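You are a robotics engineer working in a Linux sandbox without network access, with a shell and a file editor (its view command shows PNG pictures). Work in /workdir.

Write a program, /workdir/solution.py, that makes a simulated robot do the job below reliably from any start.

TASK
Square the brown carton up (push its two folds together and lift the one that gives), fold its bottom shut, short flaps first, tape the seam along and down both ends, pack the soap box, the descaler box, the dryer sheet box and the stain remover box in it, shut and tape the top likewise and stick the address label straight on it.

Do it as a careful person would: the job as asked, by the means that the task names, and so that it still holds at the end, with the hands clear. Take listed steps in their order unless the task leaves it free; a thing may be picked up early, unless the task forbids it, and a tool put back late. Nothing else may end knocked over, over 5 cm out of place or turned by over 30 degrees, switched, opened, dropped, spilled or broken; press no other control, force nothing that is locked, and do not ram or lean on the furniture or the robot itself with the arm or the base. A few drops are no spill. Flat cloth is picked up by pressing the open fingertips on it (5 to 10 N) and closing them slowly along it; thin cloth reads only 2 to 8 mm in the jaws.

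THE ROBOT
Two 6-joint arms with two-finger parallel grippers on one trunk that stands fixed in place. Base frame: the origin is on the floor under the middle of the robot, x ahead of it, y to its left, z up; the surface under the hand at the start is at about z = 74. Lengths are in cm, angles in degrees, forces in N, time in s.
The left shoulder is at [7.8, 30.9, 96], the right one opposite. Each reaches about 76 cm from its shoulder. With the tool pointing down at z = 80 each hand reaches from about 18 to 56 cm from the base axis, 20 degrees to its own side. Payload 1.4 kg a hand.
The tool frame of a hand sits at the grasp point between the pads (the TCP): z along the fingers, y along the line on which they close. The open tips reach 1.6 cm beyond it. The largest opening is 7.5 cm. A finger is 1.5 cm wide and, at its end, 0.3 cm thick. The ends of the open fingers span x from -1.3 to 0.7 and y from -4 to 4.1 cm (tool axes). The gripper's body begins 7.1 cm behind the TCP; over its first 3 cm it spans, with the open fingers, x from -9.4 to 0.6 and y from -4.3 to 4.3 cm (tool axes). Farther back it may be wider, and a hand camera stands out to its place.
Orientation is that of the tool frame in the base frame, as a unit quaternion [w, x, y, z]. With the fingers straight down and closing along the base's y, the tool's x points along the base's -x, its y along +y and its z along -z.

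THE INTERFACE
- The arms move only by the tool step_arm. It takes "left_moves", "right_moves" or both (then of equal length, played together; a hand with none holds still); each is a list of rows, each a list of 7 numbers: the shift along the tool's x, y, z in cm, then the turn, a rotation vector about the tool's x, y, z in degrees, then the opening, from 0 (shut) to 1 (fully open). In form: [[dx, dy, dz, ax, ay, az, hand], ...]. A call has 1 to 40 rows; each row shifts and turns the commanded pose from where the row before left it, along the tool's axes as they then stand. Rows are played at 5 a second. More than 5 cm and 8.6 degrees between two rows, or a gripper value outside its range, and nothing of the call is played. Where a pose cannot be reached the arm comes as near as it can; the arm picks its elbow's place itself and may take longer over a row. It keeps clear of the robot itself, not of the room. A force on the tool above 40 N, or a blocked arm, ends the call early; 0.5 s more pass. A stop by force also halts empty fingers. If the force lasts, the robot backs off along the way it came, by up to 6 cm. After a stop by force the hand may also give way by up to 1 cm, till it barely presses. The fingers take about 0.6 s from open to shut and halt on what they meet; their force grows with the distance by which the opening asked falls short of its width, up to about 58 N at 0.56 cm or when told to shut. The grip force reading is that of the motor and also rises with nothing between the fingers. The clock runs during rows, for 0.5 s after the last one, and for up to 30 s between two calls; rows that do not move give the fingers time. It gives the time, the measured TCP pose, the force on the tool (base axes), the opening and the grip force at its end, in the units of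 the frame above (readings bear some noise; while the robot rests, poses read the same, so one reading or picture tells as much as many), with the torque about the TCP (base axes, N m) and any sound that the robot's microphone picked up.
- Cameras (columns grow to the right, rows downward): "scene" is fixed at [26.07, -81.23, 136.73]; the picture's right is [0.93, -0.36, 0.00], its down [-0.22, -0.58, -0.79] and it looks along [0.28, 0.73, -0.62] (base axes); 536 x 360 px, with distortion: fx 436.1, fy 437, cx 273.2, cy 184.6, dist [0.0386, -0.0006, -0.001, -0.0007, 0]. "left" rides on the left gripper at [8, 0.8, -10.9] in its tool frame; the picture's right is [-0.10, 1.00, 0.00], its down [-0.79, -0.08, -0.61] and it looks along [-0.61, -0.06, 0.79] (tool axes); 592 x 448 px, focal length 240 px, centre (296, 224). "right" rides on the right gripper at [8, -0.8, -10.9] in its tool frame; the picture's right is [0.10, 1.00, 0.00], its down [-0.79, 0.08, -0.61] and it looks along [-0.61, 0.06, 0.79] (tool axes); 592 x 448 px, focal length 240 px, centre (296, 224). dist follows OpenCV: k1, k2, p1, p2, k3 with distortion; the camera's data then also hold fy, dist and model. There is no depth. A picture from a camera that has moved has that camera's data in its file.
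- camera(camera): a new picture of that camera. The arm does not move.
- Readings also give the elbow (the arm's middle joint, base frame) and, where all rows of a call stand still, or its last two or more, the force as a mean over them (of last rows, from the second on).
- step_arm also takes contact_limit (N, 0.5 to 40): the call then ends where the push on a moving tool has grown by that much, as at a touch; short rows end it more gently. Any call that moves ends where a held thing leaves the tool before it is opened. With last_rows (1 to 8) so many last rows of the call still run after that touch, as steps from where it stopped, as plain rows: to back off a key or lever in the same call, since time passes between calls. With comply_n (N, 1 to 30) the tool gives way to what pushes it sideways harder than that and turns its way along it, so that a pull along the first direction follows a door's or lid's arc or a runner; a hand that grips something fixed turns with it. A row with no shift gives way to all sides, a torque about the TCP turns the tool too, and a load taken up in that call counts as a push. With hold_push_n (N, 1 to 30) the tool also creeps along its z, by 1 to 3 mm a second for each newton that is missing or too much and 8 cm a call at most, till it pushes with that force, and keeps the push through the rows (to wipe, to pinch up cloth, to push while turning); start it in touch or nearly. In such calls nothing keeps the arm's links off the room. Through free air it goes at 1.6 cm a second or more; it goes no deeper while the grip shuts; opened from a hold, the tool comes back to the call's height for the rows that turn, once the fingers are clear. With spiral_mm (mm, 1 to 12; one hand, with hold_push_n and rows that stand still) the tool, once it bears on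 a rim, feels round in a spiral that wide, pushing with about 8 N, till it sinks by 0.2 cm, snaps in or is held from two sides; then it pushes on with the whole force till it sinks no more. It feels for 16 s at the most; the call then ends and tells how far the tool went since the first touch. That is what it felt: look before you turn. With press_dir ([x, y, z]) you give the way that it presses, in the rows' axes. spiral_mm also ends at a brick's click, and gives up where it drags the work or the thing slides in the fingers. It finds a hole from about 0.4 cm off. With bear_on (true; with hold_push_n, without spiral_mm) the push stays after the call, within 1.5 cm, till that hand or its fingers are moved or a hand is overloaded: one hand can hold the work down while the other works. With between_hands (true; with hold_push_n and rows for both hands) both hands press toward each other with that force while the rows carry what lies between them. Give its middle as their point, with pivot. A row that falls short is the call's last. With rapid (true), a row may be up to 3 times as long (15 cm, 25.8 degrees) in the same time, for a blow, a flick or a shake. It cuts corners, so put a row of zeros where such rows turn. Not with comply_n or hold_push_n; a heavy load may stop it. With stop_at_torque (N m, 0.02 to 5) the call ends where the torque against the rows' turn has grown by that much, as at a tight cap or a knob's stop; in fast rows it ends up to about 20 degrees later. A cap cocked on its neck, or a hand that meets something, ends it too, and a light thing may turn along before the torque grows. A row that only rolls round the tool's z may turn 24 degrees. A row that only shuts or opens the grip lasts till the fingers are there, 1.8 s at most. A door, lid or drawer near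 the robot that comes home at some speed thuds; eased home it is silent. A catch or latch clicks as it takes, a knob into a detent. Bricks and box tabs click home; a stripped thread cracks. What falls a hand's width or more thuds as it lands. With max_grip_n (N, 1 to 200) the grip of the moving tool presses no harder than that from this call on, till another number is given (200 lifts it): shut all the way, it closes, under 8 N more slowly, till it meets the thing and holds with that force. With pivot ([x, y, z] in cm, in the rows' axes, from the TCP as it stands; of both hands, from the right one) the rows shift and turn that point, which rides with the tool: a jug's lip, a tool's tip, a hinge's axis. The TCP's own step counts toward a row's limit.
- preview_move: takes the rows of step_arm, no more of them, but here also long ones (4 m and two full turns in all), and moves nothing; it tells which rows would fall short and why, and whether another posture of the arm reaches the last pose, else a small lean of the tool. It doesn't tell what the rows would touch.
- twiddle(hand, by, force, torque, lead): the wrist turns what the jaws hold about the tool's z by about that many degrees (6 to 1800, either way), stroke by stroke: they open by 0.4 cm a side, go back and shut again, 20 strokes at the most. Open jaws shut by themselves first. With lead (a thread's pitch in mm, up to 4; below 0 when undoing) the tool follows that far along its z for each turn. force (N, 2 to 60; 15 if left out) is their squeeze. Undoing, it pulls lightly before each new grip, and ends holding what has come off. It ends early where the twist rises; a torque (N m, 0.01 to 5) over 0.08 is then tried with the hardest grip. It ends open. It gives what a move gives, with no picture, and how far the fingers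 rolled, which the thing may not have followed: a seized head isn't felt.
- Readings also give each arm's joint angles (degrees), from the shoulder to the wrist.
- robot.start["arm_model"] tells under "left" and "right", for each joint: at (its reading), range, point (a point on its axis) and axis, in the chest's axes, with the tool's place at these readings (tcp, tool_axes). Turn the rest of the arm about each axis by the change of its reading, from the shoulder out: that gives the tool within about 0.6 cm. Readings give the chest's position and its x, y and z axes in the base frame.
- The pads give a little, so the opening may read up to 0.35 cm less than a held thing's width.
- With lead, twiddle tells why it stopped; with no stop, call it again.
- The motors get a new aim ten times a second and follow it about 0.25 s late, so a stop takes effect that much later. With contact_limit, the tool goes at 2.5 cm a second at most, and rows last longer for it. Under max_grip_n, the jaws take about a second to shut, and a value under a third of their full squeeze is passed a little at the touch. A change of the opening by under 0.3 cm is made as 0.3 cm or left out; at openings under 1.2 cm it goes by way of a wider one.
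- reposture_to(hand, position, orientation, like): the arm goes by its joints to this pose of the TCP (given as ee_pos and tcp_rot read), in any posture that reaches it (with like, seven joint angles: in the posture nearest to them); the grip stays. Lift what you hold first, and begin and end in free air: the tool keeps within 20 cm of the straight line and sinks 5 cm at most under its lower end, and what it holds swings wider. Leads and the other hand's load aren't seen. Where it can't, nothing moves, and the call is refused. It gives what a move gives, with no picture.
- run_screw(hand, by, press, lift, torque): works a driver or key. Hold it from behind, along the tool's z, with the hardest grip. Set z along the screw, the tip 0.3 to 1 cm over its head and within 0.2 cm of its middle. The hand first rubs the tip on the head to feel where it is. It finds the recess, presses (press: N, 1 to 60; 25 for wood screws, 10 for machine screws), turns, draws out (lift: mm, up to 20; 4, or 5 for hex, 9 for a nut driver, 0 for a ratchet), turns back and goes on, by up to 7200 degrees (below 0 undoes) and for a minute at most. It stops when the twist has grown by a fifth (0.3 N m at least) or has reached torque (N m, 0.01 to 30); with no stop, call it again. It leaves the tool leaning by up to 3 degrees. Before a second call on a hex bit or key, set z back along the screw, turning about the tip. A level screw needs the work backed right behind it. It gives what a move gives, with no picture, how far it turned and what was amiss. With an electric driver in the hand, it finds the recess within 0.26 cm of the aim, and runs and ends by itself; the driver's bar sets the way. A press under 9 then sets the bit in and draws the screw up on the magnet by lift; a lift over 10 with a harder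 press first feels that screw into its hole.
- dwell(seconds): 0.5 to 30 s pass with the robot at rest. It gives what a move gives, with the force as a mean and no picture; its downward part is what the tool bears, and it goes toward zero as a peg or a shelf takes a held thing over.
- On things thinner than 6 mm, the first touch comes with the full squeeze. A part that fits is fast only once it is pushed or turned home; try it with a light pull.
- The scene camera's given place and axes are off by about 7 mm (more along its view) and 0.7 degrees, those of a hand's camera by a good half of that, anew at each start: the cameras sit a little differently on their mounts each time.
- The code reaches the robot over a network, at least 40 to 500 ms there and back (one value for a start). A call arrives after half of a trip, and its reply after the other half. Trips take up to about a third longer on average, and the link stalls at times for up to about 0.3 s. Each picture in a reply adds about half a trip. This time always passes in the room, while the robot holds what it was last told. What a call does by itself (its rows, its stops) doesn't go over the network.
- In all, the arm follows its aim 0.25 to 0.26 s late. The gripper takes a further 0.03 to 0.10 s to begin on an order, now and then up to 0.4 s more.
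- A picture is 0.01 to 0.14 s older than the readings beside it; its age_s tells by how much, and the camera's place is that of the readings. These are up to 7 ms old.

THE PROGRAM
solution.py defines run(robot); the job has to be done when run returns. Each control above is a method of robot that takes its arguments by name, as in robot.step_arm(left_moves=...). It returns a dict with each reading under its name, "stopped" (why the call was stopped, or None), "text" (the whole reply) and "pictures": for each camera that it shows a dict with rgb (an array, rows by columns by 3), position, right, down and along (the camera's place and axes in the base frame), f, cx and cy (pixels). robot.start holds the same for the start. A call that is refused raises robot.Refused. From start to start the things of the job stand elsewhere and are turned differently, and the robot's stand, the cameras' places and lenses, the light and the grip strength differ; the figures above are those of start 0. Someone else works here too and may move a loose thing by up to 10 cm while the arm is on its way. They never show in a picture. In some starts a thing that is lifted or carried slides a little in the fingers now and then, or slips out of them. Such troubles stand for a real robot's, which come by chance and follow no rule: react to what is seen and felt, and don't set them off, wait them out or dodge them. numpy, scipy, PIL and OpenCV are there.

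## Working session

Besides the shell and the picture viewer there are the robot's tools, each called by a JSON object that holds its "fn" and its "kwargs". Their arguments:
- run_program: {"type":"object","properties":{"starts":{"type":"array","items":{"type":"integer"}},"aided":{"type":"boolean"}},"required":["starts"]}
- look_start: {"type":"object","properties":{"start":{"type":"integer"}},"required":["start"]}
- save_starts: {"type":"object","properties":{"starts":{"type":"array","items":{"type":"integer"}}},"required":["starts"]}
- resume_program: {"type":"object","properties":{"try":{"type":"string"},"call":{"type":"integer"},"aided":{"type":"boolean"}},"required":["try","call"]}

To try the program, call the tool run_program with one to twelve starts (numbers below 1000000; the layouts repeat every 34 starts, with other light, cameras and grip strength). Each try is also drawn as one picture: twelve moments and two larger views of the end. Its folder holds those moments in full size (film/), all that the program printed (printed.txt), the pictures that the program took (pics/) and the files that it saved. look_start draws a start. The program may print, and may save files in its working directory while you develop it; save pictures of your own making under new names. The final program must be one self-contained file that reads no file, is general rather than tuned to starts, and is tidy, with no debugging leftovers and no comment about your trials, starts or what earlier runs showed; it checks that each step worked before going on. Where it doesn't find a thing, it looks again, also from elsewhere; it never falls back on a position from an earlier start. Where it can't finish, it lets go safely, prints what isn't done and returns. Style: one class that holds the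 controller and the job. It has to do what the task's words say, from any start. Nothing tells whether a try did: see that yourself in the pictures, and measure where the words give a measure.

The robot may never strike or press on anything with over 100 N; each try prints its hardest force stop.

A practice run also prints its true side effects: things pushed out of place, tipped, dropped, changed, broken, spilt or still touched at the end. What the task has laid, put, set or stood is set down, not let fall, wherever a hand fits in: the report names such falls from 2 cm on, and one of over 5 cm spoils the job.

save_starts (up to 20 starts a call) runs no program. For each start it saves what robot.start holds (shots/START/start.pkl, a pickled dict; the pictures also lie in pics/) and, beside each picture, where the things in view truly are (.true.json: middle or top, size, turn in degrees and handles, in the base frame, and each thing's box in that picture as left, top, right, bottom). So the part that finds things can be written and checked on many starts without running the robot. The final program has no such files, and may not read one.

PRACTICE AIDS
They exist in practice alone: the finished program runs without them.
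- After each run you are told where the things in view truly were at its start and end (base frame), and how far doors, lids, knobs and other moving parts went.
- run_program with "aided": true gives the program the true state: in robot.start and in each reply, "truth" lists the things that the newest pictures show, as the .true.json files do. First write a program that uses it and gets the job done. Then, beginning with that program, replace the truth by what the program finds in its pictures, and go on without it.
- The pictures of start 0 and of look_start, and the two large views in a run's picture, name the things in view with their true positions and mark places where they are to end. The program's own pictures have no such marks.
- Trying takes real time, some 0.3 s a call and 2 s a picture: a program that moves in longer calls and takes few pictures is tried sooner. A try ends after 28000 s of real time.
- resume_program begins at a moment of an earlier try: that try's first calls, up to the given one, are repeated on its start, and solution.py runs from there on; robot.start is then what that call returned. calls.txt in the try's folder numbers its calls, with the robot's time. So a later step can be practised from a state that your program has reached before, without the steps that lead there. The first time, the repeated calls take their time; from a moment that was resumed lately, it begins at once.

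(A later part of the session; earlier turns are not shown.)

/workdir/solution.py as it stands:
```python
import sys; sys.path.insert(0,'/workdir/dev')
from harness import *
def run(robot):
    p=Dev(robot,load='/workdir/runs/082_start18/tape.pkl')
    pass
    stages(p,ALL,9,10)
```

```bash
cd /workdir && cat src/d_vision.py; cat dev/stub.sh; cat dev/sum.sh
```

```text
    # ------------------------------------------------------------------ looking

    def view(self, camera, picture):
        """A picture with its colours, its camera and the part of it that the robot leaves open."""
        logs = np.log(cv2.GaussianBlur(np.asarray(picture['rgb'], np.float32), (0, 0), 0.7) + 6)
        view = SimpleNamespace(
            camera=camera, light=logs.mean(-1), evidence={}, position=vec(*picture['position']),
            axes=np.column_stack([picture['right'], picture['down'], picture['along']]),
            focal=vec(picture['f'], picture.get('fy', picture['f'])), middle=vec(picture['cx'], picture['cy']) - 0.5,
            bulge=picture.get('dist', [0])[0], links=np.zeros((6, 30)), play=np.repeat((0.05, 0.03), 3))
        view.pivot = view.position
        if camera != 'scene':
            tcp, axes = self.read_pose(camera)
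            view.pivot, view.play = tcp, np.repeat((0.4, 0.15), 3)
            view.links[:, OFFSETS[camera]] = jacobian(camera, inverse(camera, tcp, axes)[0])
        swing = np.radians(np.cross(view.axes.T, view.pivot - view.position).T)
        view.links[:, MOUNTS[camera]] = np.block([[view.axes, np.zeros((3, 3))], [swing, view.axes]])
        view.nudge = view.links @ self.errors.mean

        tint = logs[..., [0, 2]] - logs[..., 1:2]
        table = project(view, GRID[22:52, 17:108].reshape(-1, 3))
        samples = np.column_stack([sample(np.ascontiguousarray(plane), table) for plane in (tint[..., 0], tint[..., 1], view.light)])
        samples = samples[(norm(samples[:, :2] - TABLE_TINT - self.casts.get(camera, 0)) < 0.11) & (samples[:, 2] > 4)]
        if len(samples) > 200:
            self.casts.setdefault(camera, np.median(samples[:, :2], 0) - TABLE_TINT)
        view.level = np.median(samples[:, 2]) if len(samples) > 30 else 4.75
        tint = tint - self.casts.get(camera, 0)
        view.saturation, view.hue = norm(tint), heading(np.moveaxis(tint, -1, 0))

        solids = []
        for hand in OTHER:
            tcp, axes = self.pose(hand)
            if hand == camera:
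                finger = FINGER + Y * self.gap(hand) / 2
                solids += [tcp + part @ axes.T for part in (finger, finger * vec(1, -1, 1), PALM)]
                continue
            for centre, radius in zip(*self.balls(hand, inverse(hand, tcp, axes)[0], self.gap(hand) / 7.5)):
                if (centre - view.position) @ view.axes[:, 2] > radius:
                    solids.append(centre + (radius + 1) * RING @ view.axes.T)
        view.open = 1 - cv2.dilate(cover(view, solids), np.ones((9, 9)))
        view.past_carton = 1 - cover(view, [block(*self.obstacles['carton'])] if self.skew < FLAT_SKEW else [])
        return view

    def look(self, *cameras):
        return [self.view(camera, self.robot.camera(camera=camera)['pictures'][camera]) for camera in cameras]

    def go_and_look(self, hand, attempt=0, tilt=45, distance=22, height=101):
        """Bring a free hand to where its camera sees its own end of the carton; each attempt tries another side."""
        target = self.centre
        facing = (heading(self.axes[:, 0]) - 40 if hand == RIGHT else heading(target - MOUNT[hand]) - 15) + (0, -25, 20)[attempt % 3]
        options = [(0.05 * abs(turn) + 0.1 * abs(nearer),
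                    (vec(*target[:2], height) - rot(Z, facing + turn) @ X * (distance - nearer), down(facing + turn, tilt - nearer)))
                   for turn in range(-60, 61, 15) for nearer in (0, 6, -6, -12)]
        pose = self.choose(hand, options, lambda pose: [(*pose, 1)], room=3)
        if pose is not None and norm(self.tip(hand) - pose[0]) > 2:
            self.travel(hand, *pose, 1)

    def look_round(self, attempt=0):
        """Pictures of the whole table, from both hands and from the scene camera."""
        views = []
        self.free_hands(LEFT, RIGHT)
        for places, tilt in (({RIGHT: -45, LEFT: 3}, 24), ({LEFT: 24, RIGHT: -18}, 38)):
            for hand, y in places.items():
                y += (0, 7, -7)[attempt % 3]
                self.travel(hand, vec(26 + tilt / 6 + 3 * attempt, y, 103), down((y - MOUNT[hand][1]) / 4, tilt), 1)
            views += self.look(LEFT, RIGHT, 'scene')
        return views

    def trust(self, fit, least):
        """Whether enough of a fit's outline was found. A good fit also tells how the cameras sit."""
        if fit and fit.found > 0.7:
            self.learn(*fit.lesson)
        return bool(fit) and fit.found > least

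    def seek(self, views, colour, shapes, height, side, yaws):
        """Find a thing anywhere on the table: the best fit of its shapes round the patches of its colour."""
        def patches(view, colour, width):
            picture = (share(view, colour) * in_sight(view, colour)).astype(np.float32)
            return cv2.GaussianBlur(sample(picture, project(view, GRID + Z * height)), (0, 0), width)

        maps = [patches(view, colour, side / 2.5) for view in views]
        if colour in COMPANIONS:
            maps = [np.sqrt(own * patches(view, COMPANIONS[colour], 4)) for own, view in zip(maps, views)]
        density, fits = np.mean(maps, 0) * self.on_table, []
        for attempt in range(4):
            cell = np.unravel_index(density.argmax(), density.shape)
            if density[cell] < 0.01 or any(fit.found > 0.6 for fit in fits):
                break
            density = density * (norm(GRID - GRID[cell]) > side + 1)
            for variant, shape in enumerate(shapes):
                fits.append(locate(views, self.errors, colour, shape, [vec(*GRID[cell][:2], yaw) for yaw in yaws], (5, 5, 20), min(10, side)))
                fits[-1].variant = variant
        return max(fits, key=lambda fit: fit.found, default=None)

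    def find(self, what, views, *wanted, least=0.4):
        """Seek a thing in these pictures and then in new ones, from other places."""
        for attempt in range(3):
            fit = self.seek(views if views and not attempt else self.look_round(attempt), *wanted)
            if self.trust(fit, least):
                return fit
        raise RuntimeError(f'the {what} was not found')

    def find_flat_carton(self, views=None):
        self.set_carton(vec(45, 0, 0), rot(Z, 90) @ rot(X, -90), FLAT_SKEW, OPEN, OPEN)
        shape = [lambda values: self.carton_shape((*values, FLAT_SKEW, 0, 0))]
        self.take_carton_pose(*self.find('flat carton', views, 'carton', shape, 0.5, 18, range(40, 141, 10), least=0.55).values, FLAT_SKEW)

    def find_gun(self, views=None):
        """Seek the gun in these pictures or, to begin with, from above the right part of the table."""
        if not views:
            self.set_gun(*self.gun)
            self.free_hands(RIGHT)
            self.travel(RIGHT, vec(36, self.gun_home[1] / 2 - 24, 102), down(-8, 22), 1)
        self.set_gun(*self.find('tape gun', views or self.look(RIGHT, 'scene'), 'gun', [gun_shape], 5, 6, range(-30, 330, 10), least=0.5).values)

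    def find_box(self, name, views=None):
        sizes = [BOXES[name][order] for order in ([[0, 1, 2]] if views else [[0, 1, 2], [0, 2, 1], [1, 2, 0]])]
        fit = self.find(name, views, name, [lying(size) for size in sizes], 2, 5, range(0, 180, 20), least=0.45)
        self.set_box(name, fit.values, fit.values[2], sizes[fit.variant])

    def find_label(self, views=None):
        self.set_label(*self.find('label', views, 'label', [label_shape], LABEL_HEIGHT, 7, range(-45, 46, 15)).values)

    def bare_table(self, views):
        return np.max([sample(evidence(view, 'table'), project(view, GRID)) for view in views], 0) > 0.5

    def survey(self):
        """Find the table, the things of the job and what else stands about."""
        first = [self.view(camera, picture) for camera, picture in self.robot.start['pictures'].items()]
        views = self.look_round()
        bare = cv2.morphologyEx(self.bare_table(views).astype(np.uint8), cv2.MORPH_OPEN, np.ones((5, 5)))
        outlines = cv2.findContours(bare, cv2.RETR_EXTERNAL, cv2.CHAIN_APPROX_SIMPLE)[0]
        corners = np.vstack([part for part in outlines if cv2.contourArea(part) > 100])
        self.on_table = cv2.fillConvexPoly(0 * bare, cv2.convexHull(corners), 1).astype(np.float32)
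        self.find_flat_carton(views)
        self.find_gun(views)
        self.find_label(views)
        for name in BOXES:
            self.find_box(name, views)
        for view in first + views:
            view.nudge = view.links @ self.errors.mean
        things = [block(centre, axes, half + 1.5) for centre, axes, half in self.obstacles.values()]
        xs, ys, bare = GRID[:, 0, 0], GRID[0, :, 1], self.bare_table(first + views)
        strange = ~bare & (np.max([sample(view.open * (1 - cover(view, things)), project(view, GRID)) for view in views], 0) > 0.9)
        middle = np.abs(ys + 15) < 42
        self.table_edge = xs[(bare[:, middle].mean(1) > 0.35).argmax()]
        back = min(xs[(xs > self.table_edge + 30) & (strange[:, middle].sum(1) > 18)], default=xs[-1])
        left = min(ys[(ys > 20) & (strange[(xs > self.table_edge + 3) & (xs < back - 4)].sum(0) > 2)], default=ys[-1])
        self.obstacles['back'] = (vec(back + 20, 0, TABLE), np.eye(3), vec(20, 100, 27))
        self.obstacles['left'] = (vec(self.table_edge + 30, left + 20, TABLE), np.eye(3), vec(30, 20, 7))
        self.gun_home = self.gun
        self.choose_spot()

    def carton_shape(self, values):
        """Walls and flaps of the carton, from its place, heading, skew and the upper long flaps' angles."""
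        x, y, yaw, skew, far, near = values
        across, plates = rot(Z, -skew) @ Y, []
        long, short = CREASES
        walls = [(X * long, across, short, SHORT_HINGE), (-X * long, -across, short, SHORT_HINGE),
                 (-across * short, X, long, HALF_HIGH), (across * short, -X, long, HALF_HIGH)]
        for (middle, along, half, hinge), upper, lower in zip(walls, (*self.upper[:2], far, near), self.lower):
            inward = vec(-along[1], along[0], 0)
            plates.append(block(middle - inward * CARD / 2, np.column_stack([along, inward, Z]), vec(half, CARD / 2, hinge)))
            for end, angle in ((1, upper), (-1, lower)):
                ray, inner = (inward * sin(a) + end * Z * cos(a) for a in (angle, angle + 90))
                plates.append(block(middle + end * Z * hinge + (ray * FLAP - inner * CARD) / 2,
                                    np.column_stack([along, inner, ray]), vec(half - 0.25, CARD / 2, FLAP / 2)))
        centre, axes = self.carton_pose(x, y, yaw, skew)
        return [centre + plate @ axes.T for plate in plates]

    def carton_pose(self, x, y, yaw, skew):
        """Centre and axes of the carton, resting on the table the way it does."""
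        if self.axes[2, 2] < 0.5:
            height = CARD + CREASES[1] * cos(skew)
        else:
            height = HALF_HIGH + (CARD if self.lower == SHUT else FLAP)
        return vec(x, y, TABLE + height), rot(Z, yaw - heading(self.axes[:, 0])) @ self.axes

    def take_carton_pose(self, x, y, yaw, skew):
        self.set_carton(*self.carton_pose(x, y, yaw, skew), skew)

    def fit_carton(self, views, radius, skews=(0,), flaps=None):
        yaw = heading(self.axes[:, 0])
        guesses = [vec(*self.centre[:2], yaw + turn, self.skew + skew, *angles)
                   for turn in ((0, -12, 12, -24, 24) if radius > 5 else (0,)) for skew in skews for angles in flaps or [self.upper[2:]]]
        loose = 12 if 10 < self.upper[2] < 80 or flaps else 3
        skew = 0.1 if self.skew == FLAT_SKEW else 2 if max(self.upper + self.lower) > 60 else 10
        return locate(views, self.errors, 'carton', self.carton_shape, guesses, (4, 4, 10, skew, loose, loose), radius)

    def look_at_carton(self, hands=(LEFT, RIGHT), attempt=0):
        for hand in hands:
            self.go_and_look(hand, attempt)
        return self.look('scene', *hands)

    def see_carton(self, hands=(LEFT, RIGHT), skews=(0,), flaps=None, views=None):
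        """Find the carton about where it is expected. Returns the views that show it."""
        for attempt in range(3):
            views = views if views and not attempt else self.look_at_carton(hands, attempt)
            for radius in (4, 12):
                fit = self.fit_carton(views, radius, (0, -12, 12, -24, 24) if attempt and max(self.upper + self.lower) < 60 else skews, flaps)
                if self.trust(fit, 0.6):
                    self.take_carton_pose(*fit.values[:4])
                    if flaps or 10 < self.upper[2] < 80:
                        self.set_carton(upper=SHUT if fit.values[4:].min() > 70 else (*TENT[:2], *fit.values[4:]))
                    return fit.views
        raise RuntimeError('the carton is not standing as it should')

    def see_how_it_lies(self):
        """Find the carton with one end taped, whether it stands or lies; the tape tells which end that is."""
        centre, frame = self.centre, self.axes
        for attempt in range(3):
            views, results = self.look_at_carton(attempt=attempt), []
            for pitch, ends in product((0, -90), ((OPEN, SHUT), (SHUT, OPEN))):
                self.set_carton(centre, frame @ rot(X, pitch), 0, *ends)
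                fit = self.fit_carton(views, 8)
                self.take_carton_pose(*fit.values[:4])
                legs = self.tape_found(fit.views, 1 if self.upper == SHUT else -1)[0, 1:]
                results.append((fit.found + 0.15 * (sum(legs) + (not results)), fit, (self.centre, self.axes, self.skew, *ends)))
                self.trace(f'lies {pitch} {ends[0][0]} q{fit.found:.2f} {vec(*legs)}')
                if results[-1][0] > 1.05:
                    break
            score, fit, state = max(results, key=lambda result: result[0])
            self.set_carton(*state)
            if score > 0.75 and self.trust(fit, 0.6):
                return
        raise RuntimeError('the carton is not standing as it should')

    def tape_found(self, views, end=1):
        """Shares of the seam and of the left and right leg, at this end of the carton, that show tape and that show none."""
        strips = [(Z * end, [vec(u, 0, end * (HALF_HIGH + 0.3)) for u in np.linspace(-9.5, 9.5, 14)])]
        strips += [(X * side, [vec(side * (HALF_LONG + 0.2), 0, end * (HALF_HIGH - w)) for w in (0.6, 1.2, 1.8, 2.4, 3)]) for side in (1, -1)]
        shares = []
        for normal, strip in strips:
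            points = self.centre + (vec(*strip)[:, None] + vec(-0.8, 0.8, -5, 5)[:, None] * Y) @ self.axes.T
            taped, seen = np.zeros((2, len(strip)), bool)
            for view in views:
                sight = view.position - points.mean((0, 1))
                facing = sight @ self.axes @ normal / norm(sight)
                if facing > 0.15:
                    colour, light, free = (sample(np.float32(plane), project(view, points)) for plane in (view.saturation, view.light, view.open))
                    card, card_light, free = np.median(colour[:, 2:]), np.median(light[:, 2:]), free.min(1) > 0.9
                    deeper = colour[:, :2].min(1) > max(0.5, card + 0.1)
                    shining = (colour[:, :2].max(1) < card - 0.05) & (light[:, :2].min(1) > card_light + 0.15)
                    taped |= free & (deeper | shining)
                    seen |= free & (facing > 0.3)
            shares.append((taped.mean(), (seen & ~taped).mean()))
        return vec(*shares).T

    def see_tape(self):
        """Whether tape shows all along the upper seam and on the left end, where it ends."""
        views = []
        for attempt in range(3):
            self.go_and_look(RIGHT, attempt)
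            self.go_and_look(LEFT, attempt, height=self.at(0, 0, 13)[2], distance=19, tilt=38)
            views += self.see_carton(flaps=[SHUT[2:], TENT[2:]], views=self.look('scene', LEFT, RIGHT))
            taped, bare = self.tape_found(views)[:, :2]
            self.trace(f'tape {taped} bare {bare}')
            if taped.min() > 0.7 or (attempt and bare.max() > 0.35):
                break
        return bare.max() < 0.35 and self.upper == SHUT

    def glance(self, *cameras):
        """Update the carton's pose from where the cameras happen to be. False if they do not show it."""
        fit = self.fit_carton(self.look(*cameras, 'scene'), 4)
        if not self.trust(fit, 0.6):
            return False
        self.take_carton_pose(*fit.values[:4])
        return True

    def see_seam(self):
        """Whether both long flaps lie flat under the left hand: no card shows where they would stand."""
        fit = self.fit_carton(self.look(LEFT, 'scene'), 3, flaps=[(90, 90), (45, 75), (75, 46)])
        if fit.found < 0.55:
            return False
        self.take_carton_pose(*fit.values[:4])
        view, standing = fit.views[0], False
        beside = view.open * (1 - cv2.dilate(cover(view, self.carton_shape((*fit.values[:4], 90, 90))), np.ones((9, 9))))
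        for side in (-1, 1):
            pixels = project(view, vec(*[self.at(u, side * (HALF_SHORT - r * sin(a)), LID + r * cos(a))
                                         for a in (46, 54) for u in range(-4, 11) for r in range(1, 7)]))
            card = sample(np.float32(share(view, 'carton')), pixels)[sample(beside, pixels) > 0.9]
            standing |= card.sum() > 0.75 * len(card) + 1
        self.set_carton(upper=TENT if standing else SHUT)
        return not standing

    def see_roller(self):
        """How far the roller is to the near side of where it is believed to be, by the tape on it; 0 if none shows."""
        fit = self.fit_carton(self.look(LEFT, 'scene'), 3)
        if fit.found < 0.55:
            return 0
        self.take_carton_pose(*fit.values[:4])
        view, across, offsets = fit.views[0], np.arange(-7, 7, 0.1), np.arange(-3, 3, 0.1)
        tape = share(view, 'carton')
        telling = np.float32(tape - (1 - tape) * ramp(view.light - view.level, -0.7, 0.3))
        points = self.tip(RIGHT, self.roller) + np.linspace(0, 3, 9)[:, None, None] * Z + across[:, None] * self.axes[:, 1]
        profile, away = np.percentile(sample(telling, project(view, points)), 70, axis=0), np.abs(across - offsets[:, None]) - TAPE_WIDTH / 2
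        on, beside = ((part * profile).sum(1) / part.sum(1) for part in (away < 0, (away > 0) & (away < 0.8)))
        best = (2 * on - beside - 0.02 * np.abs(offsets)).argmax()
        self.trace(f'roller seen {offsets[best]:.1f} on {on[best]:.2f} beside {beside[best]:.2f}')
        return offsets[best] * (on[best] > 0.5)

    def see_inside(self, name):
        """The share of each quarter of the carton's floor that this box covers, as seen from above."""
        view, shares = self.look(RIGHT)[0], []
        for end, side in QUARTERS:
            pixels = project(view, vec(*[self.at(end * u, side * v, -5.5) for u in np.arange(0.5, 10) for v in np.arange(0.5, 7)]))
            shares.append(sample(np.float32(share(view, name)), pixels).sum() / max(20, sample(view.open, pixels).sum()))
        self.trace(f'inside {name} {np.round(vec(*shares) * 100)}')
        return shares

    def see_again(self, hand, colour, shape, values, least):
        """Place and heading of a thing that the hand is about to take, or None if it is not there."""
        views = self.look(hand, 'scene')
        for radius, turns in ((3, (0,)), (12, range(-45, 46, 15))):
            fit = locate(views, self.errors, colour, shape, [vec(*values) + turn * Z for turn in turns], (3, 3, 15), radius)
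            if fit.doubt[:2].max() < 1 and self.trust(fit, least):
                return fit.values
        return None

    def see_gun(self):
        values = self.see_again(RIGHT, 'gun', gun_shape, self.gun, 0.5)
        if values is None:
            self.find_gun()
        else:
            self.set_gun(*values)

    def see_box(self, hand, name):
        centre, axes, _ = self.obstacles[name]
        values = self.see_again(hand, name, lying(self.sizes[name]), (*centre[:2], heading(axes[:, 0])), 0.38)
        if values is None:
            self.find_box(name)
        else:
            self.set_box(name, values, values[2])

    def see_label(self):
        values = self.see_again(LEFT, 'label', label_shape, (*self.label[0][:2], self.label[1]), 0.45)
        if values is None:
            self.find_label()
        else:
            self.set_label(*values)
#!/bin/bash
# dev/stub.sh [RUN_startK stage[2] [last_stage_index] [extra python]] : writes the dev solution.py, prints the call to resume from
cd /workdir
if [ -z "$1" ] || [ "$1" = "-" ]; then LOAD=None; FROM=0; else
LOAD="'/workdir/runs/$1/$2.pkl'"; grep "CKPT $2 " runs/$1/log.txt
FROM=$(python3 -c "
A=['survey','clear_space','square_up','bring_to_work_spot','stand_up','fold_flaps','turn_for_taping','fold_near_flap','shut_far_flap','tape','turn_over','pack','fold_flaps2','turn_for_taping2','fold_near_flap2','shut_far_flap2','tape2','take_label','stick_label','return_gun']
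print(A.index('${5:-$2}'))"); fi
cat > solution.py <<Q
import sys; sys.path.insert(0,'/workdir/dev')
from harness import *
def run(robot):
    p=Dev(robot,load=$LOAD)
    ${4:-pass}
    stages(p,ALL,$FROM,${3:-99})
Q
#!/bin/bash
# dev/sum.sh RUN : stage starts, troubles and stops of every start of a run
for d in /workdir/runs/$1_start*; do echo "--- ${d##*/}"; python3 - $d <<'Q'
import sys,re
n=0;o=[]
for l in open(sys.argv[1]+'/log.txt'):
    l=re.sub(r' +',' ',l.strip())
    if l.startswith('#'):
        n=int(l.split()[0][1:])
        m=re.search(r"'stopped': '(.*?)[:(]? *(\(the read|$)",l)
        if m: o.append(f"\n  #{n} {l.split()[1][:40]} STOP {l.split('stopped in')[-1][:70]}\n")
    elif l.startswith('=='): o.append(f'{l[3:]}@{n}')
    elif re.match(r'FAILED|TROUBLE|tape \[|lies',l): o.append(f'\n  #{n} {l[:110]}\n')
print(re.sub(r'\n \n','\n',' '.join(o)))
Q
done
```

```bash
cd /workdir && cat dev/mock.py | head -120; cat dev/harness.py
```

```text
import sys,importlib.util,time,os; sys.path.insert(0,'/workdir/dev'); os.chdir('/workdir/tmp')
from harness import Mock
sp=importlib.util.spec_from_file_location('sol','/workdir/solution.py'); m=importlib.util.module_from_spec(sp); sp.loader.exec_module(m)
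for a in sys.argv[1:]:
    t=time.time(); r=Mock(int(a)); print('START',a); m.run(r); print('calls',r.p.robot.n,'rows',r.rows,'cpu %.0f'%(time.time()-t))
"""Development harness: logging, checkpoints, truth in place of vision, mock robot."""
import sys,os,pickle,glob,time,traceback,inspect
sys.path.insert(0,'/workdir/dev')
import job
from job import *
from scipy.optimize import least_squares
np.set_printoptions(precision=1,suppress=True,linewidth=220)
SKIP=('robot','reading','T','random')
import builtins
LOG=[None]
def print(*a):
    if LOG[0]: builtins.print(*a,file=LOG[0],flush=True)
    else: builtins.print(*a)
def carton_truth(T,lastn=None):
    M={'':(0,-7.6,0),'back wall':(0,7.6,0),'left wall':(10.65,0,0),'right wall':(-10.65,0,0)}
    for e,k in(('bottom',-1),('top',1)):
        M.update({f'front {e} flap':(0,-7.5,5.05*k),f'back {e} flap':(0,7.5,5.05*k),f'left {e} flap':(10.6,0,4.7*k),f'right {e} flap':(-10.6,0,4.7*k)})
    ns=[t['n'] for n,t in T.items() if n.startswith('brown carton') and 'inside' not in n]
    ok=[k for k in ns if ns.count(k)>=4]
    if not ok: return None
    nn=max(ok); a,b=[],[]
    for k,m in M.items():
        t=T.get(('brown carton '+k).strip())
        if t and t['n']>=nn: a.append(m); b.append(t['pivot'] if 'flap' in k else t['centre'])
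    a,b=np.array(a),np.array(b); sh0=0
    for k,f in(('left wall',1),('right wall',1),('back wall',-1)):
        t=T.get('brown carton '+k)
        if t and t['n']>=nn: sh0=np.radians(t['now']-90)*f
    def model(sh): q=a.copy(); q[:,0]+=a[:,1]*np.sin(sh); q[:,1]*=np.cos(sh); return q
    q=model(sh0); R0=Rotation.align_vectors(b-b.mean(0),q-q.mean(0))[0]
    res=lambda x:np.r_[(x[3:6]+Rotation.from_rotvec(x[:3]).apply(model(x[6]))-b).ravel(),(x[6]-sh0)*(30 if sh0 else .05)]
    x=least_squares(res,np.r_[R0.as_rotvec(),b.mean(0),sh0]).x; R=Rotation.from_rotvec(x[:3]).as_matrix()
    fl={''.join(w[0] if w!='bottom' else 'B' for w in n.split()[2:-1]):t['now'] for n,t in sorted(T.items()) if t['n']>=nn and n.endswith('flap')}
    return x[3:6],R,-np.degrees(x[6]),fl,nn
def flat_truth(T):
    """centre and heading of u (to the left) of the flat carton"""
    M={'':(0,7.5),'back wall':(0,-7.5),'left wall':(0,10.5),'right wall':(0,-10.5)}
    for e,k in(('bottom',-1),('top',1)):
        M.update({f'front {e} flap':(8.9*k,7.5),f'back {e} flap':(8.9*k,-7.5),f'left {e} flap':(8.5*k,10.5),f'right {e} flap':(8.5*k,-10.5)})
    a,b=[],[]
    for k,m in M.items():
        t=T.get(('brown carton '+k).strip())
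        if t: a.append(complex(*m)); b.append(complex(*t['centre'][:2]))
    a,b=np.array(a),np.array(b); r=((b-b.mean())*np.conj(a-a.mean())).sum(); r/=abs(r); c=b.mean()-r*a.mean()
    return vec(c.real,c.imag,TABLE+0.5),np.degrees(np.angle(r))+90
def thing_truth(T,name):
    if name=='carton': c,y=flat_truth(T); return vec(*c[:2],y)
    t=T.get({'gun':'red tape gun','label':'address label'}.get(name,name))
    if t is None: return np.full(3,np.nan)
    return vec(*(t['handles'][0]+rot(Z,t['yaw'])@ROLL if name=='gun' else t['centre'])[:2],t['yaw']+90*(name=='label'))
def belief(p,name):
    if name=='carton': return vec(*p.centre[:2],heading(p.axes[:,0]))
    if name=='gun': return p.gun.copy()
    if name=='label': c,y=p.label; return vec(*c[:2],y)
    c,R,_=p.obstacles[name]; return vec(*c[:2],heading(R[:,0]))
def thing_error(p,T,name):
    e=belief(p,name)-thing_truth(T,name); e[2]=wrap(e[2],180); return e
def survey_report(p,T):
    return ' '.join(f'{n[:4]}{thing_error(p,T,n)}' for n in('carton','gun','label',*BOXES))+f" edge {p.table_edge:.0f} back {p.obstacles['back'][0][0]-20:.0f} left {p.obstacles['left'][0][1]-20:.0f}"
class Proxy:
    def __init__(s,robot,n=0):
        s.r=robot; s.n=n; s.start=robot.start; s.T={}; s.Refused=robot.Refused; s.note(robot.start); s.mock=type(robot).__name__=='Mock'; s.t0=time.time()
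    def note(s,r):
        for t in r.get('truth',[]): s.T[t['name']]=dict(t,n=s.n)
    def carton(s):
        c=carton_truth(s.T)
        if c is None or c[4]!=s.n: return ''
        p,R,sk,fl,_=c
        return f' C{p} y{heading(R[:,0]):.0f} uz{np.degrees(np.arcsin(R[2,0])):.0f} w{heading((np.cross(R[:,0],Z)@R[:,2],R[2,2])):.0f} sk{sk:.0f} '+' '.join(f'{k}{v:.0f}' for k,v in fl.items() if abs(v)>2.5 and not 88.5<v<91.5)
    def where(s):
        return '/'.join(f'{f.function}:{f.lineno}' for f in inspect.stack(0)[2:] if f.filename.endswith('job.py') and f.function not in('play','move','run','<lambda>','work'))[:60]
    def camera(s,camera):
        r=s.r.camera(camera=camera); s.n+=1; s.note(r)
        if not s.mock:
            with open('shots.pkl','ab') as o: pickle.dump(dict(n=s.n,camera=camera,where=s.where(),T=s.T,state=s.p.state(),reading={k:v for k,v in s.p.reading.items() if k not in('pictures','truth')},pic=r['pictures'][camera]),o)
        return r
    def reposture_to(s,**kw):
        r=s.r.reposture_to(**kw); s.n+=1; s.note(r); print(f"#{s.n} reposture {kw['hand']} moved {norm(vec(*r[kw['hand']+'_ee_pos'])-kw['position']):.1f} dt {r['t']-s.p.reading['t']:.1f}",r['stopped'] or '')
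        return r
    def step_arm(s,**kw):
        p=s.p; warn=''; aim=dict(p.command)
        for h in OTHER:
            P,R,g=aim[h]
            for row in kw.get(h+'_moves',[]): P,R,g=P+R@row[:3],R@spin(row[3:6]),row[6]
            aim[h]=(P,R,g)
        old_aim=p.command; p.command=aim
        try: return s.step2(kw)
        finally: p.command=old_aim
    def step2(s,kw):
        p=s.p; warn=''
        for h in OTHER:
            if h+'_moves' in kw:
                m=inverse(h,*p.command[h][:2])
                if m[1]<3: warn+=f' !!{h} margin {m[1]:.0f} {m[0]}'
                if s.mock:
                    c=p.clearance(h,m[0],p.command[h][2],ignore=list(p.obstacles)+['table'])
                    if c<0:
                        a,ra=p.balls(h,m[0],p.command[h][2]); b,rb=p.balls(OTHER[h],p.joints(OTHER[h]),p.command[OTHER[h]][2])
                        D=norm(a[:,None]-b[None])-ra[:,None]-rb; i,j=np.unravel_index(D.argmin(),D.shape)
                        warn+=f' !!{h} arms {D.min():.1f} ball {i}/{len(a)} {a[i]} vs {j}/{len(b)} trunk {min((box_distance(a,t)-ra).min() for t in TRUNK):.1f}'
        r=s.r.step_arm(**kw); s.n+=1; s.note(r); old=p.reading; p.reading=r
        o=f'#{s.n} {s.where()}'
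        for h in OTHER:
            if h+'_moves' in kw: o+=f' {h[0].upper()}{p.tip(h)} e{norm(p.read_pose(h)[0]-p.command[h][0]):.1f} F{norm(p.force(h)):.0f} g{p.gap(h):.2f}'
        extra={k:v for k,v in r.items() if not k.startswith(('left_','right_','chest')) and k not in('t','text','truth','pictures','arm_model','stops so far') and 'joints allow' not in k and v}
        for l in r['text'].split('\n'):
            if 'leant' in l: warn+=' !!'+l
        if 'label' in o and not s.mock:
            t=s.T['address label']; warn+=f" LAB{'?' if t['n']<s.n else ''}{vec(*t['centre'])} y{t['yaw']:.0f} t{t['tilt']} z{t['foot_top_z']} {t['size']}"
        if not s.mock:
            print(o+s.carton()+warn,str(extra)[:200] if extra else '')
            with open('log.pkl','ab') as f: pickle.dump((s.n,dict(p.command),p.errors.mean,{k:v for k,v in r.items() if k!='pictures'}),f)
        elif warn:
            key=s.where().split(':')[0]
            if key!=getattr(s,'lastkey',''): print(o+warn)
            s.lastkey=key
        return r
PUSH=job.pushing
class Mock:
    mock=True
    class Refused(Exception): pass
    def __init__(s,n):
        from viz import truth
        s.start=pickle.load(open(f'/workdir/shots/{n%34}/start.pkl','rb')); s.start['truth']=list(truth(n).values()); s.rows=0; s.layout=n%34; s.pushes=[]
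        def spy(hand,p,axes,*a,**k):
            P,R=PUSH(hand,p,axes,*a,**k); pt=k.get('point',a[2] if len(a)>2 else TIP); s.pushes=s.pushes[-40:]+[(hand,P-R@pt,R,p-axes@pt,axes)]; return P,R
        job.pushing=spy
    def step_arm(s,**k):
        r={a:b for a,b in s.start.items() if a not in('truth','pictures')}; r['stopped']=None; r['text']=''; r['heard']='rip'
        for h in OTHER:
            p,R,g=s.p.command[h]
            for hh,P1,R1,P0,R0 in s.pushes[::-1]:
                if hh==h and np.abs(R1-R).max()<1e-6 and norm(P1-p)<4: p,R=P0+p-P1,R0; break
            q=Rotation.from_matrix(R).as_quat(); r[h+'_ee_pos']=list(p); r[h+'_tcp_rot']=[q[3],*q[:3]]
            for row in k.get(h+'_moves',[]):
                assert norm(row[:3])<=5 and norm(row[3:6])<=8.6,row
        s.rows+=max(len(k.get(h+'_moves',[])) for h in OTHER)
        return r
    def camera(s,camera): return {'pictures':s.start['pictures']}
class Dev(Packer):
    """truth in place of vision"""
    def __init__(s,robot,load=None):
        px=Proxy(robot); px.p=s
        if px.mock: robot.p=s
        else:
            LOG[0]=open('log.txt','w')
            if not load: pickle.dump({k:v for k,v in robot.start.items()},open('start.pkl','wb'))
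        Packer.__init__(s,px)
        if load:
            d=pickle.load(open(load,'rb')); px.n=d.pop('n'); T=d.pop('T'); px.T={**T,**{k:dict(v,n=px.n) for k,v in px.T.items()}} if not px.mock else T
            r=d.pop('reading'); s.__dict__.update(d); s.on_table=np.float32(s.on_table)
            if px.mock or 'left_ee_pos' not in s.reading: s.reading=r
    def state(s): return {k:v for k,v in s.__dict__.items() if k not in SKIP}
    def save(s,name):
        if s.robot.mock: return
        pickle.dump(dict(s.state(),n=s.robot.n,T=s.robot.T,reading={k:v for k,v in s.reading.items() if k!='pictures'}),open(f'{name}.pkl','wb')); print('CKPT',name,'call',s.robot.n)
    def shoot(s,*cams):
        for c in cams: s.robot.camera(camera=c)
    def true_carton(s):
        p,R,sk,fl,n=carton_truth(s.robot.T)
        if n<s.robot.n-3: print('   stale truth',n)
        for flip in (np.diag([1,1,1]),np.diag([1,-1,-1]),np.diag([-1,-1,1]),np.diag([-1,1,-1])):
            if np.trace(s.axes.T@R@flip)>2: break
        R=R@flip
        return p,heading(R[:,0]),sk*(-flip[0,0]*flip[1,1])
    def trust(s,fit,least):
        s.q=fit.found if fit else 0; return Packer.trust(s,fit,least)
    def fit_carton(s,*a,**k):
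        f=Packer.fit_carton(s,*a,**k); s.q=f.found; s.flaps_seen=f.values[4:]
        if f.found<0.6: print('   low carton fit q%.2f'%f.found,f.values)
        return f
    def report_carton(s,before):
        p,yaw,sk=s.true_carton(); print('   saw carton: moved',s.centre-before,'err',s.centre-p,'yaw %.1f skew %.1f'%(wrap(heading(s.axes[:,0])-yaw),s.skew-sk),'flaps',s.flaps_seen,'q%.2f'%s.q)
    def see_carton(s,hands=(LEFT,RIGHT),skews=(0,),flaps=None,views=None):
        if s.robot.mock:
            for h in hands*(views is None): s.go_and_look(h)
            return []
        b=s.centre; v=Packer.see_carton(s,hands,skews,flaps,views); s.report_carton(b); return v
    def see_how_it_lies(s):
        if s.robot.mock: return s.see_carton()
        b=s.centre; Packer.see_how_it_lies(s); s.report_carton(b)
    def tape_found(s,*a): return vec((1,1,1),(0,0,0)) if s.robot.mock else Packer.tape_found(s,*a)
    def see_seam(s):
        if s.robot.mock: s.set_carton(upper=SHUT); return True
        b=s.centre; r=Packer.see_seam(s); s.report_carton(b); return r
    def glance(s,*c):
        if s.robot.mock: return True
        b=s.centre; r=Packer.glance(s,*c)
        if s.skew>70: print('   saw folds',r,thing_error(s,s.robot.T,'carton'),'q%.2f'%s.q,'offsets',s.errors.mean[:12])
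        else: s.report_carton(b)
        return r
    def checked(s,name,f,*a):
        if s.robot.mock: return
        b=belief(s,name); f(s,*a); print('   saw',name,'moved',belief(s,name)-b,'err',thing_error(s,s.robot.T,name),'q%.2f'%s.q)
    def see_inside(s,name): return [0.5,0,0,0] if s.robot.mock else Packer.see_inside(s,name)
    def see_label(s): s.checked('label',Packer.see_label)
    def see_gun(s): s.checked('gun',Packer.see_gun)
    def see_box(s,hand,name): s.checked(name,Packer.see_box,hand,name)
    def look(s,*c):
        return [] if s.robot.mock else Packer.look(s,*c)
    def feel_table(s,h):
        if not s.robot.mock: Packer.feel_table(s,h)
    def survey(s):
        T=s.robot.T
        if not s.robot.mock:
            Packer.survey(s); print('  ',survey_report(s,s.robot.T)); print('   spot',vec(*s.spot),'gun',s.gun,'flat',s.centre,'%.0f'%heading(s.axes[:,0]),'offsets',s.errors.mean[:12]); return
        s.look_round(); c,yaw=flat_truth(T); s.set_carton(c,rot(Z,yaw)@rot(X,-90),FLAT_SKEW,OPEN,OPEN)
        w=pickle.load(open('/workdir/dev/world.pkl','rb'))[s.robot.r.layout]; s.table_edge=5*round(w['edge']/5); g=w['gun']
        if s.robot.r.layout in (23,33): s.table_edge=20
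        hy=T['pump housing']['centre'][1] if 'pump housing' in T else {2:56,3:56,16:56,23:36,24:56,25:41,29:46,30:41}[s.robot.r.layout]
        if g[1]>0 or g[2]>35: g=vec(s.table_edge+16,hy-101,10)
        s.set_gun(*(vec(g[0],g[1],0)+rot(Z,g[2])@ROLL)[:2],g[2])
        s.obstacles['back']=(vec(s.table_edge+64,0,TABLE),np.eye(3),vec(20,100,27)); s.obstacles['left']=(vec(s.table_edge+30,min(50,hy-6)+20,TABLE),np.eye(3),vec(30,20,7))
        s.on_table=np.float32((GRID[...,0]>s.table_edge)&(GRID[...,1]>s.gun[1]-16)); s.gun_home=s.gun; s.choose_spot(); print('   edge',s.table_edge,'spot',vec(*s.spot),'gun',s.gun,'flat',s.centre,'%.0f'%heading(s.axes[:,0]))
        for n in BOXES: s.set_box(n,T[n]['centre'],T[n]['yaw'])
        s.set_label(*thing_truth(T,'label'))
    def gap(s,h):
        if not s.robot.mock: return Packer.gap(s,h)
        f=inspect.stack(0)[1].function
        return 2.2 if 'gun' in f else BOXES[inspect.stack(0)[1].frame.f_locals['name']][1] if 'box' in f else 0.3
    def choose(s,hand,options,poses,*a,**k):
        o=Packer.choose(s,hand,options,poses,*a,**k)
        if inspect.stack(0)[2].function not in('grasp_cost','<listcomp>','pack') and (s.verbose or s.chosen_cost>4): print('   chose',inspect.stack(0)[1].function,inspect.stack(0)[2].function,hand,'cost %.1f'%s.chosen_cost,'base',[round(c,2) for c,x in options if x is o])
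        return o
    verbose=False
    def far_flap_angle(s): return Packer.far_flap_angle(s)
    def trace(s,t):
        if not s.robot.mock or 'TROUBLE' in t or 'gun way' in t: print('      ',t)
    def move_box(s,hand,name,places):
        a=s.obstacles[name][0]; r=Packer.move_box(s,hand,name,places); (s.robot.mock and s.chosen_cost<2) or print('   moved',name[:4],hand[0],a[:2],'->',s.obstacles[name][0][:2],len(places),'c%.1f'%s.chosen_cost); return r
def stages(p,names,a=0,b=99):
    for i,n in list(enumerate(names))[a:b]:
        p.save(n+'2'*(n in names[:i]))
        if not p.robot.mock: print('==',n)
        try: getattr(p,n)()
        except RuntimeError as e:
            print('FAILED',n,e); p.robot.mock or builtins.print('FAILED',n,e); return False
    p.save('end'); return True
ALL=['survey','clear_space','square_up','bring_to_work_spot','stand_up','fold_flaps','turn_for_taping','fold_near_flap','shut_far_flap','tape','turn_over','pack','fold_flaps','turn_for_taping','fold_near_flap','shut_far_flap','tape','take_label','stick_label','return_gun']
def _see_roller(s):
    if s.robot.mock: return 0
    d=Packer.see_roller(s); T=s.robot.T; MID=vec(9.4,1.7)
    try:
        c,R,*_=carton_truth(T); G=rot(Z,heading(R[:,0]) if sin(heading(R[:,0]))>0 else heading(-R[:,0])); t=T['red tape gun']
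        h,m=(G.T@(vec(*x)-c) for x in (t['handles'][0],t['centre']))
        print('   roller true v %.1f seen v %.1f'%(m[1]+(m-h)[1]*1.4,(s.tip(RIGHT,s.roller)-s.centre)@s.axes[:,1]+d))
    except Exception as e: print('   no truth',e)
    return d
Dev.see_roller=_see_roller
```

```bash
cd /workdir && export OMP_NUM_THREADS=1 OPENBLAS_NUM_THREADS=1 && dev/stub.sh - && cp solution.py tmp/sol_full.py && sed -e "s#/workdir/solution.py#/workdir/tmp/sol_full.py#" dev/mock.py > dev/mockf.py && cp dev/job.py tmp/job_snapshot.py && (nohup python dev/mockf.py $(seq 0 33) > tmp/mock_all.txt 2>&1 &) ; sleep 3; dev/stub.sh 082_start18 turn_over 11
```

```text
CKPT turn_over call 332
```

```bash
cd /workdir && for s in 18 20 17; do grep -B2 "CKPT turn_over" runs/082_start$s/log.txt | cut -c1-200; done; sed -n 326,336p runs/082_start18/calls.txt | cut -c1-160
```

```text
   saw carton: moved [1.6 2.1 0. ] err [ 0.9 -0.4 -0.2] yaw -0.1 skew -0.4 flaps [87.4 85.6] q0.89
       tape [1. 1.] bare [0. 0.]
CKPT turn_over call 332
   saw carton: moved [3.2 0.7 0. ] err [-0.9 -0.7 -0.2] yaw -1.0 skew -1.4 flaps [89.6 89.7] q0.81
       tape [1. 1.] bare [0. 0.]
CKPT turn_over call 265
   saw carton: moved [0.7 0.4 0. ] err [-1.3 -0.5 -0.2] yaw -0.0 skew -0.9 flaps [89.7 91.1] q0.86
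       tape [1. 1.] bare [0. 0.]
CKPT turn_over call 247
326 684.7 s step_arm
327 686.1 s step_arm
328 692.2 s step_arm
329 695.1 s step_arm
330 695.4 s camera
331 695.8 s camera
332 696.2 s camera
333 701.1 s step_arm
334 705.3 s step_arm
335 708.1 s step_arm
336 709.7 s step_arm
```

{"fn": "resume_program", "kwargs": {"try": "082_start18", "call": 329, "aided": true}}

```text
start 18: the program ran to its end; ended at 766 s after 31 calls; force stops 0; side effects: none; picture: runs/084_start18/film.png
truly, at the start (base frame, cm): brown carton middle [42.3, -4.7, 74.2], turned -80.0 degrees; soap box middle [47.8, 17.3, 75.6], turned 61.0 degrees; brown carton inside top [37.9, -5.5, 81.8], turned -80.0 degrees; descaler box middle [39.7, 28.0, 76.1], turned -88.0 degrees; dryer sheet box middle [64.6, 5.1, 75.8], turned -11.0 degrees; stain remover box middle [66.8, -7.3, 75.8], turned -59.0 degrees; address label middle [61.8, 23.3, 81.5], turned -114.0 degrees; pump housing middle [42.5, 51.0, 77.2], turned -90.0 degrees; pump gasket middle [49.9, 71.0, 81.3], turned -90.0 degrees; red tape gun middle [57.1, -47.3, 76.9], turned 15.0 degrees; scrap tray middle [54.4, 52.0, 75.2], turned -90.0 degrees; brown carton right bottom flap middle [37.1, -23.9, 74.4], turned to -0.0 degrees (shut 90.0, open 0.0); brown carton back bottom flap middle [36.2, -21.0, 75.1], turned to 0.0 degrees (shut 90.0, open 0.0); brown carton right wall middle [45.5, -22.4, 74.4], turned to 2.0 degrees (shut 90.0, open 0.0); brown carton back wall middle [45.0, -19.4, 75.1], turned to 178.0 degrees (shut 90.0, open 0.0); brown carton back top flap middle [53.7, -17.8, 75.1], turned to 0.0 degrees (shut 90.0, open 0.0)
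truly, at the end (base frame, cm): brown carton middle [47.9, -20.4, 79.2], turned -92.0 degrees; soap box middle [47.8, 17.3, 75.6], turned 61.0 degrees; brown carton inside top [40.2, -20.2, 74.8], turned -92.0 degrees; descaler box middle [39.7, 28.0, 76.1], turned -88.0 degrees; dryer sheet box middle [64.6, 5.1, 75.8], turned -11.0 degrees; stain remover box middle [66.8, -7.3, 75.8], turned -59.0 degrees; address label middle [61.8, 23.3, 81.5], turned -114.0 degrees; brown carton right top flap middle [39.9, -31.1, 87.7], turned to 1.3 degrees (shut 90.0, open 0.0); brown carton left top flap middle [40.6, -9.9, 87.7], turned to 1.0 degrees (shut 90.0, open 0.0); brown carton back top flap middle [32.5, -20.6, 88.1], turned to -0.1 degrees (shut 90.0, open 0.0); brown carton right wall middle [39.9, -31.2, 79.2], turned to 87.5 degrees (shut 90.0, open 0.0); brown carton left wall middle [40.6, -9.8, 79.2], turned to 87.5 degrees (shut 90.0, open 0.0); brown carton front top flap middle [47.9, -20.4, 88.1], turned to 0.2 degrees (shut 90.0, open 0.0); brown carton back wall middle [32.5, -20.6, 79.2], turned to 92.5 degrees (shut 90.0, open 0.0); brown carton right bottom flap middle [39.9, -27.4, 74.6], turned to 89.9 degrees (shut 90.0, open 0.0); brown carton back bottom flap middle [36.4, -20.7, 74.2], turned to 90.2 degrees (shut 90.0, open 0.0)
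truly, parts that move: brown carton right bottom flap turns from 90 (shut) to 0 (open) degrees: -0 at the start, -0 to 90 on the way, 89.9 at the end; brown carton back bottom flap turns from 90 (shut) to 0 (open) degrees: 0 at the start, 0 to 90.3 on the way, 90.2 at the end; brown carton right wall turns from 90 (shut) to 0 (open) degrees: 2 at the start, 2 to 90.6 on the way, 87.5 at the end; brown carton back wall turns from 90 (shut) to 0 (open) degrees: 178 at the start, 89.4 to 178 on the way, 92.5 at the end; brown carton back top flap turns from 90 (shut) to 0 (open) degrees: 0 at the start, -0.1 to 0 on the way, -0.1 at the end; brown carton left bottom flap turns from 90 (shut) to 0 (open) degrees: 90 at the start, 89.9 to 90 on the way, 89.9 at the end; brown carton left wall turns from 90 (shut) to 0 (open) degrees: 90.6 at the start, 87.5 to 90.6 on the way, 87.5 at the end; brown carton front bottom flap turns from 90 (shut) to 0 (open) degrees: 90.3 at the start, 90.2 to 90.3 on the way, 90.2 at the end
```

```bash
cd /workdir; cut -c1-210 runs/084_start18/log.txt | tail -42; dev/stub.sh 082_start20 turn_over 11
```

```text
#336 go:1646/carry:1668/shift:1678/turn_over:1684 L[ 37.4 -11.3  86. ] e3.8 F8 g0.00 R[ 54.2 -25.4  85.4] e2.4 F7 g0.00 C[ 44.6 -17.8  86.7] y140 uz-0 w-90 sk2  
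       carry [ 0.3 -0.1 -0.5] [-0.5  0.1  0.1]
#337 go:1646/carry:1668/shift:1678/turn_over:1684 L[ 37.4 -11.2  86. ] e4.1 F5 g0.00 R[ 53.8 -25.9  85.8] e2.6 F7 g0.00 C[ 44.3 -17.9  86.9] y138 uz-2 w-90 sk2  
       carry [ 0.2 -0.3  0.2] [-0.5  0.1  0.4]
#338 go:1646/carry:1668/shift:1678/turn_over:1684 L[39.5 -9.5 86. ] e3.5 F6 g0.00 R[ 48.8 -29.5  86.4] e2.7 F7 g0.00 C[ 43.2 -18.7  87.2] y114 uz-3 w-90 sk2  
       carry [ 0.  -0.2  0.2] [-0.6 -0.1 -0.2]
#339 go:1646/carry:1668/shift:1678/turn_over:1684 L[42.7 -9.8 86.1] e2.4 F7 g0.00 R[ 42.8 -31.8  86.3] e2.4 F5 g0.00 C[ 42.  -20.   87.2] y90 uz-3 w-90 sk2  
       carry [ 0.1 -0.3  0.1] [-0.5 -0.2 -0.1]
#340 go:1646/carry:1668/shift:1678/turn_over:1684 L[ 42.9 -10.   86.1] e2.0 F6 g0.00 R[ 42.9 -32.   85.8] e2.6 F6 g0.00 C[ 42.1 -20.2  87. ] y90 uz-2 w-90 sk2  
       carry [ 0.3 -0.1 -0.6] [-0.4 -0.1 -0.3]
#341 go:1646/carry:1671/shift:1678/turn_over:1684 L[43.1 -5.7 88.8] e0.5 F1 g0.00 R[ 42.9 -36.1  89. ] e0.4 F2 g0.00 C[ 42.2 -20.2  86.6] y89 uz0 w-90 sk2  
       carry [-4.   0.1 -3.3] [ 3.7 -0.1 -3.5]
#342 travel:620/go_and_look:678/look_at_carton:814/see_carton:820 L[ 35.4  -0.4 101. ] e0.3 F2 g7.49 C[ 42.2 -20.2  86.6] y89 uz0 w-90 sk2  
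#343 travel:620/go_and_look:678/look_at_carton:814/see_carton:820 R[ 32.8 -33.7 100.6] e0.5 F1 g7.48 C[ 42.2 -20.2  86.6] y89 uz0 w-90 sk2  
   saw carton: moved [-0.   0.4  0. ] err [ 0.8 -0.4 -0.2] yaw 0.2 skew 0.2 flaps [89.5 89.8] q0.90
#347 travel:620/carry:1665/turn_over:1692 L[43.3 -5.3 86.6] e0.3 F1 g0.00 C[ 42.2 -20.2  86.6] y89 uz0 w-90 sk2  
#348 travel:620/carry:1665/turn_over:1692 R[ 42.9 -36.1  86.4] e0.1 F2 g0.00 C[ 42.2 -20.2  86.6] y89 uz-0 w-90 sk2  
#349 go:1646/carry:1666/turn_over:1692 L[43.  -9.6 83.1] e0.7 F3 g0.00 R[ 42.7 -31.7  82.5] e0.6 F3 g0.00 C[ 42.2 -20.1  86.6] y89 uz0 w-90 sk2  
       carry [ 0.3 -0.  -0.6] [-0.3 -0.2  0. ]
#350 go:1646/carry:1668/turn_over:1692 L[43.1 -9.7 83.1] e1.7 F4 g0.00 R[ 42.8 -31.7  82.5] e1.6 F4 g0.00 C[ 42.3 -20.1  86.7] y89 uz-0 w-90 sk2  
       carry [ 0.4  0.1 -0.5] [-0.3 -0.1  0. ]
#351 go:1646/carry:1668/turn_over:1692 L[43.1 -9.8 83.1] e3.3 F9 g0.00 R[ 42.8 -31.6  82.5] e2.9 F7 g0.00 C[ 42.3 -20.1  86.7] y89 uz-0 w-90 sk2  
       carry [ 0.5  0.1 -0.6] [-0.4 -0.1  0. ]
#352 go:1646/carry:1668/turn_over:1692 L[42.4 -9.4 87.8] e4.4 F4 g0.00 R[ 42.7 -31.2  89.2] e2.4 F4 g0.00 C[ 37.7 -20.1  84.2] y89 uz-6 w65 sk2  
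       carry [ 0.1 -0.6  1.7] [-0.8 -0.2  0.3]
#353 go:1646/carry:1668/turn_over:1692 L[ 43.  -10.   89.1] e2.9 F7 g0.00 R[ 43.  -31.6  89.4] e2.3 F5 g0.00 C[ 40.1 -20.5  84.4] y88 uz-2 w91 sk2  
       carry [ 0.3  0.  -0.1] [-0.8  0.  -0.4]
#354 go:1646/carry:1668/turn_over:1692 L[ 43.  -10.   89.1] e2.8 F7 g0.00 R[ 43.  -31.6  89.4] e2.2 F7 g0.00 C[ 40.1 -20.5  84.4] y88 uz-2 w91 sk2  
       carry [ 0.3  0.  -0.1] [-0.8  0.  -0.4]
#355 go:1646/carry:1668/turn_over:1692 L[ 43.  -10.   86.3] e2.7 F6 g0.00 R[ 43.2 -31.6  86.2] e2.3 F6 g0.00 C[ 40.3 -20.5  81.4] y88 uz-1 w91 sk2  
       carry [ 0.4  0.  -0.3] [-0.7  0.2 -0.2]
#356 go:1646/carry:1668/turn_over:1692 L[ 43.1 -10.1  84.2] e2.7 F6 g0.00 R[ 43.2 -31.7  84.3] e2.4 F6 g0.00 C[ 40.2 -20.5  79.4] y88 uz-1 w90 sk2  
       carry [ 0.4  0.1 -0.1] [-0.7  0.2 -0.2]
#357 go:1646/carry:1668/turn_over:1692 L[ 43.2 -10.2  84.2] e2.0 F7 g0.00 R[ 43.2 -31.8  83.8] e2.4 F8 g0.00 C[ 40.2 -20.5  79.2] y88 uz0 w90 sk3  
       carry [ 0.5  0.2 -0.9] [-0.6  0.2 -0.5]
#358 go:1646/carry:1671/turn_over:1692 L[43.2 -5.8 86.7] e0.4 F1 g0.00 R[ 42.9 -36.   86.8] e0.5 F1 g0.00 C[ 40.2 -20.5  79.2] y88 uz0 w90 sk3  
       carry [-3.9  0.2 -3.4] [ 3.6 -0.1 -3.5]
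#359 travel:620/go_and_look:678/look_at_carton:814/see_how_it_lie L[ 35.4  -0.5 101.1] e0.3 F2 g7.46 C[ 40.2 -20.5  79.2] y88 uz-0 w90 sk3  
#360 travel:620/go_and_look:678/look_at_carton:814/see_how_it_lie R[ 32.7 -33.3 101.2] e0.2 F3 g7.48 C[ 40.2 -20.5  79.2] y88 uz-0 w90 sk3  
       lies 0 0 q0.88 [1. 0.]
   saw carton: moved [-2.2  0.5  0. ] err [ 0.6 -0.   0.2] yaw 0.4 skew 1.3 flaps [-0.4  1.9] q0.88
CKPT end call 363
CKPT turn_over call 265
```

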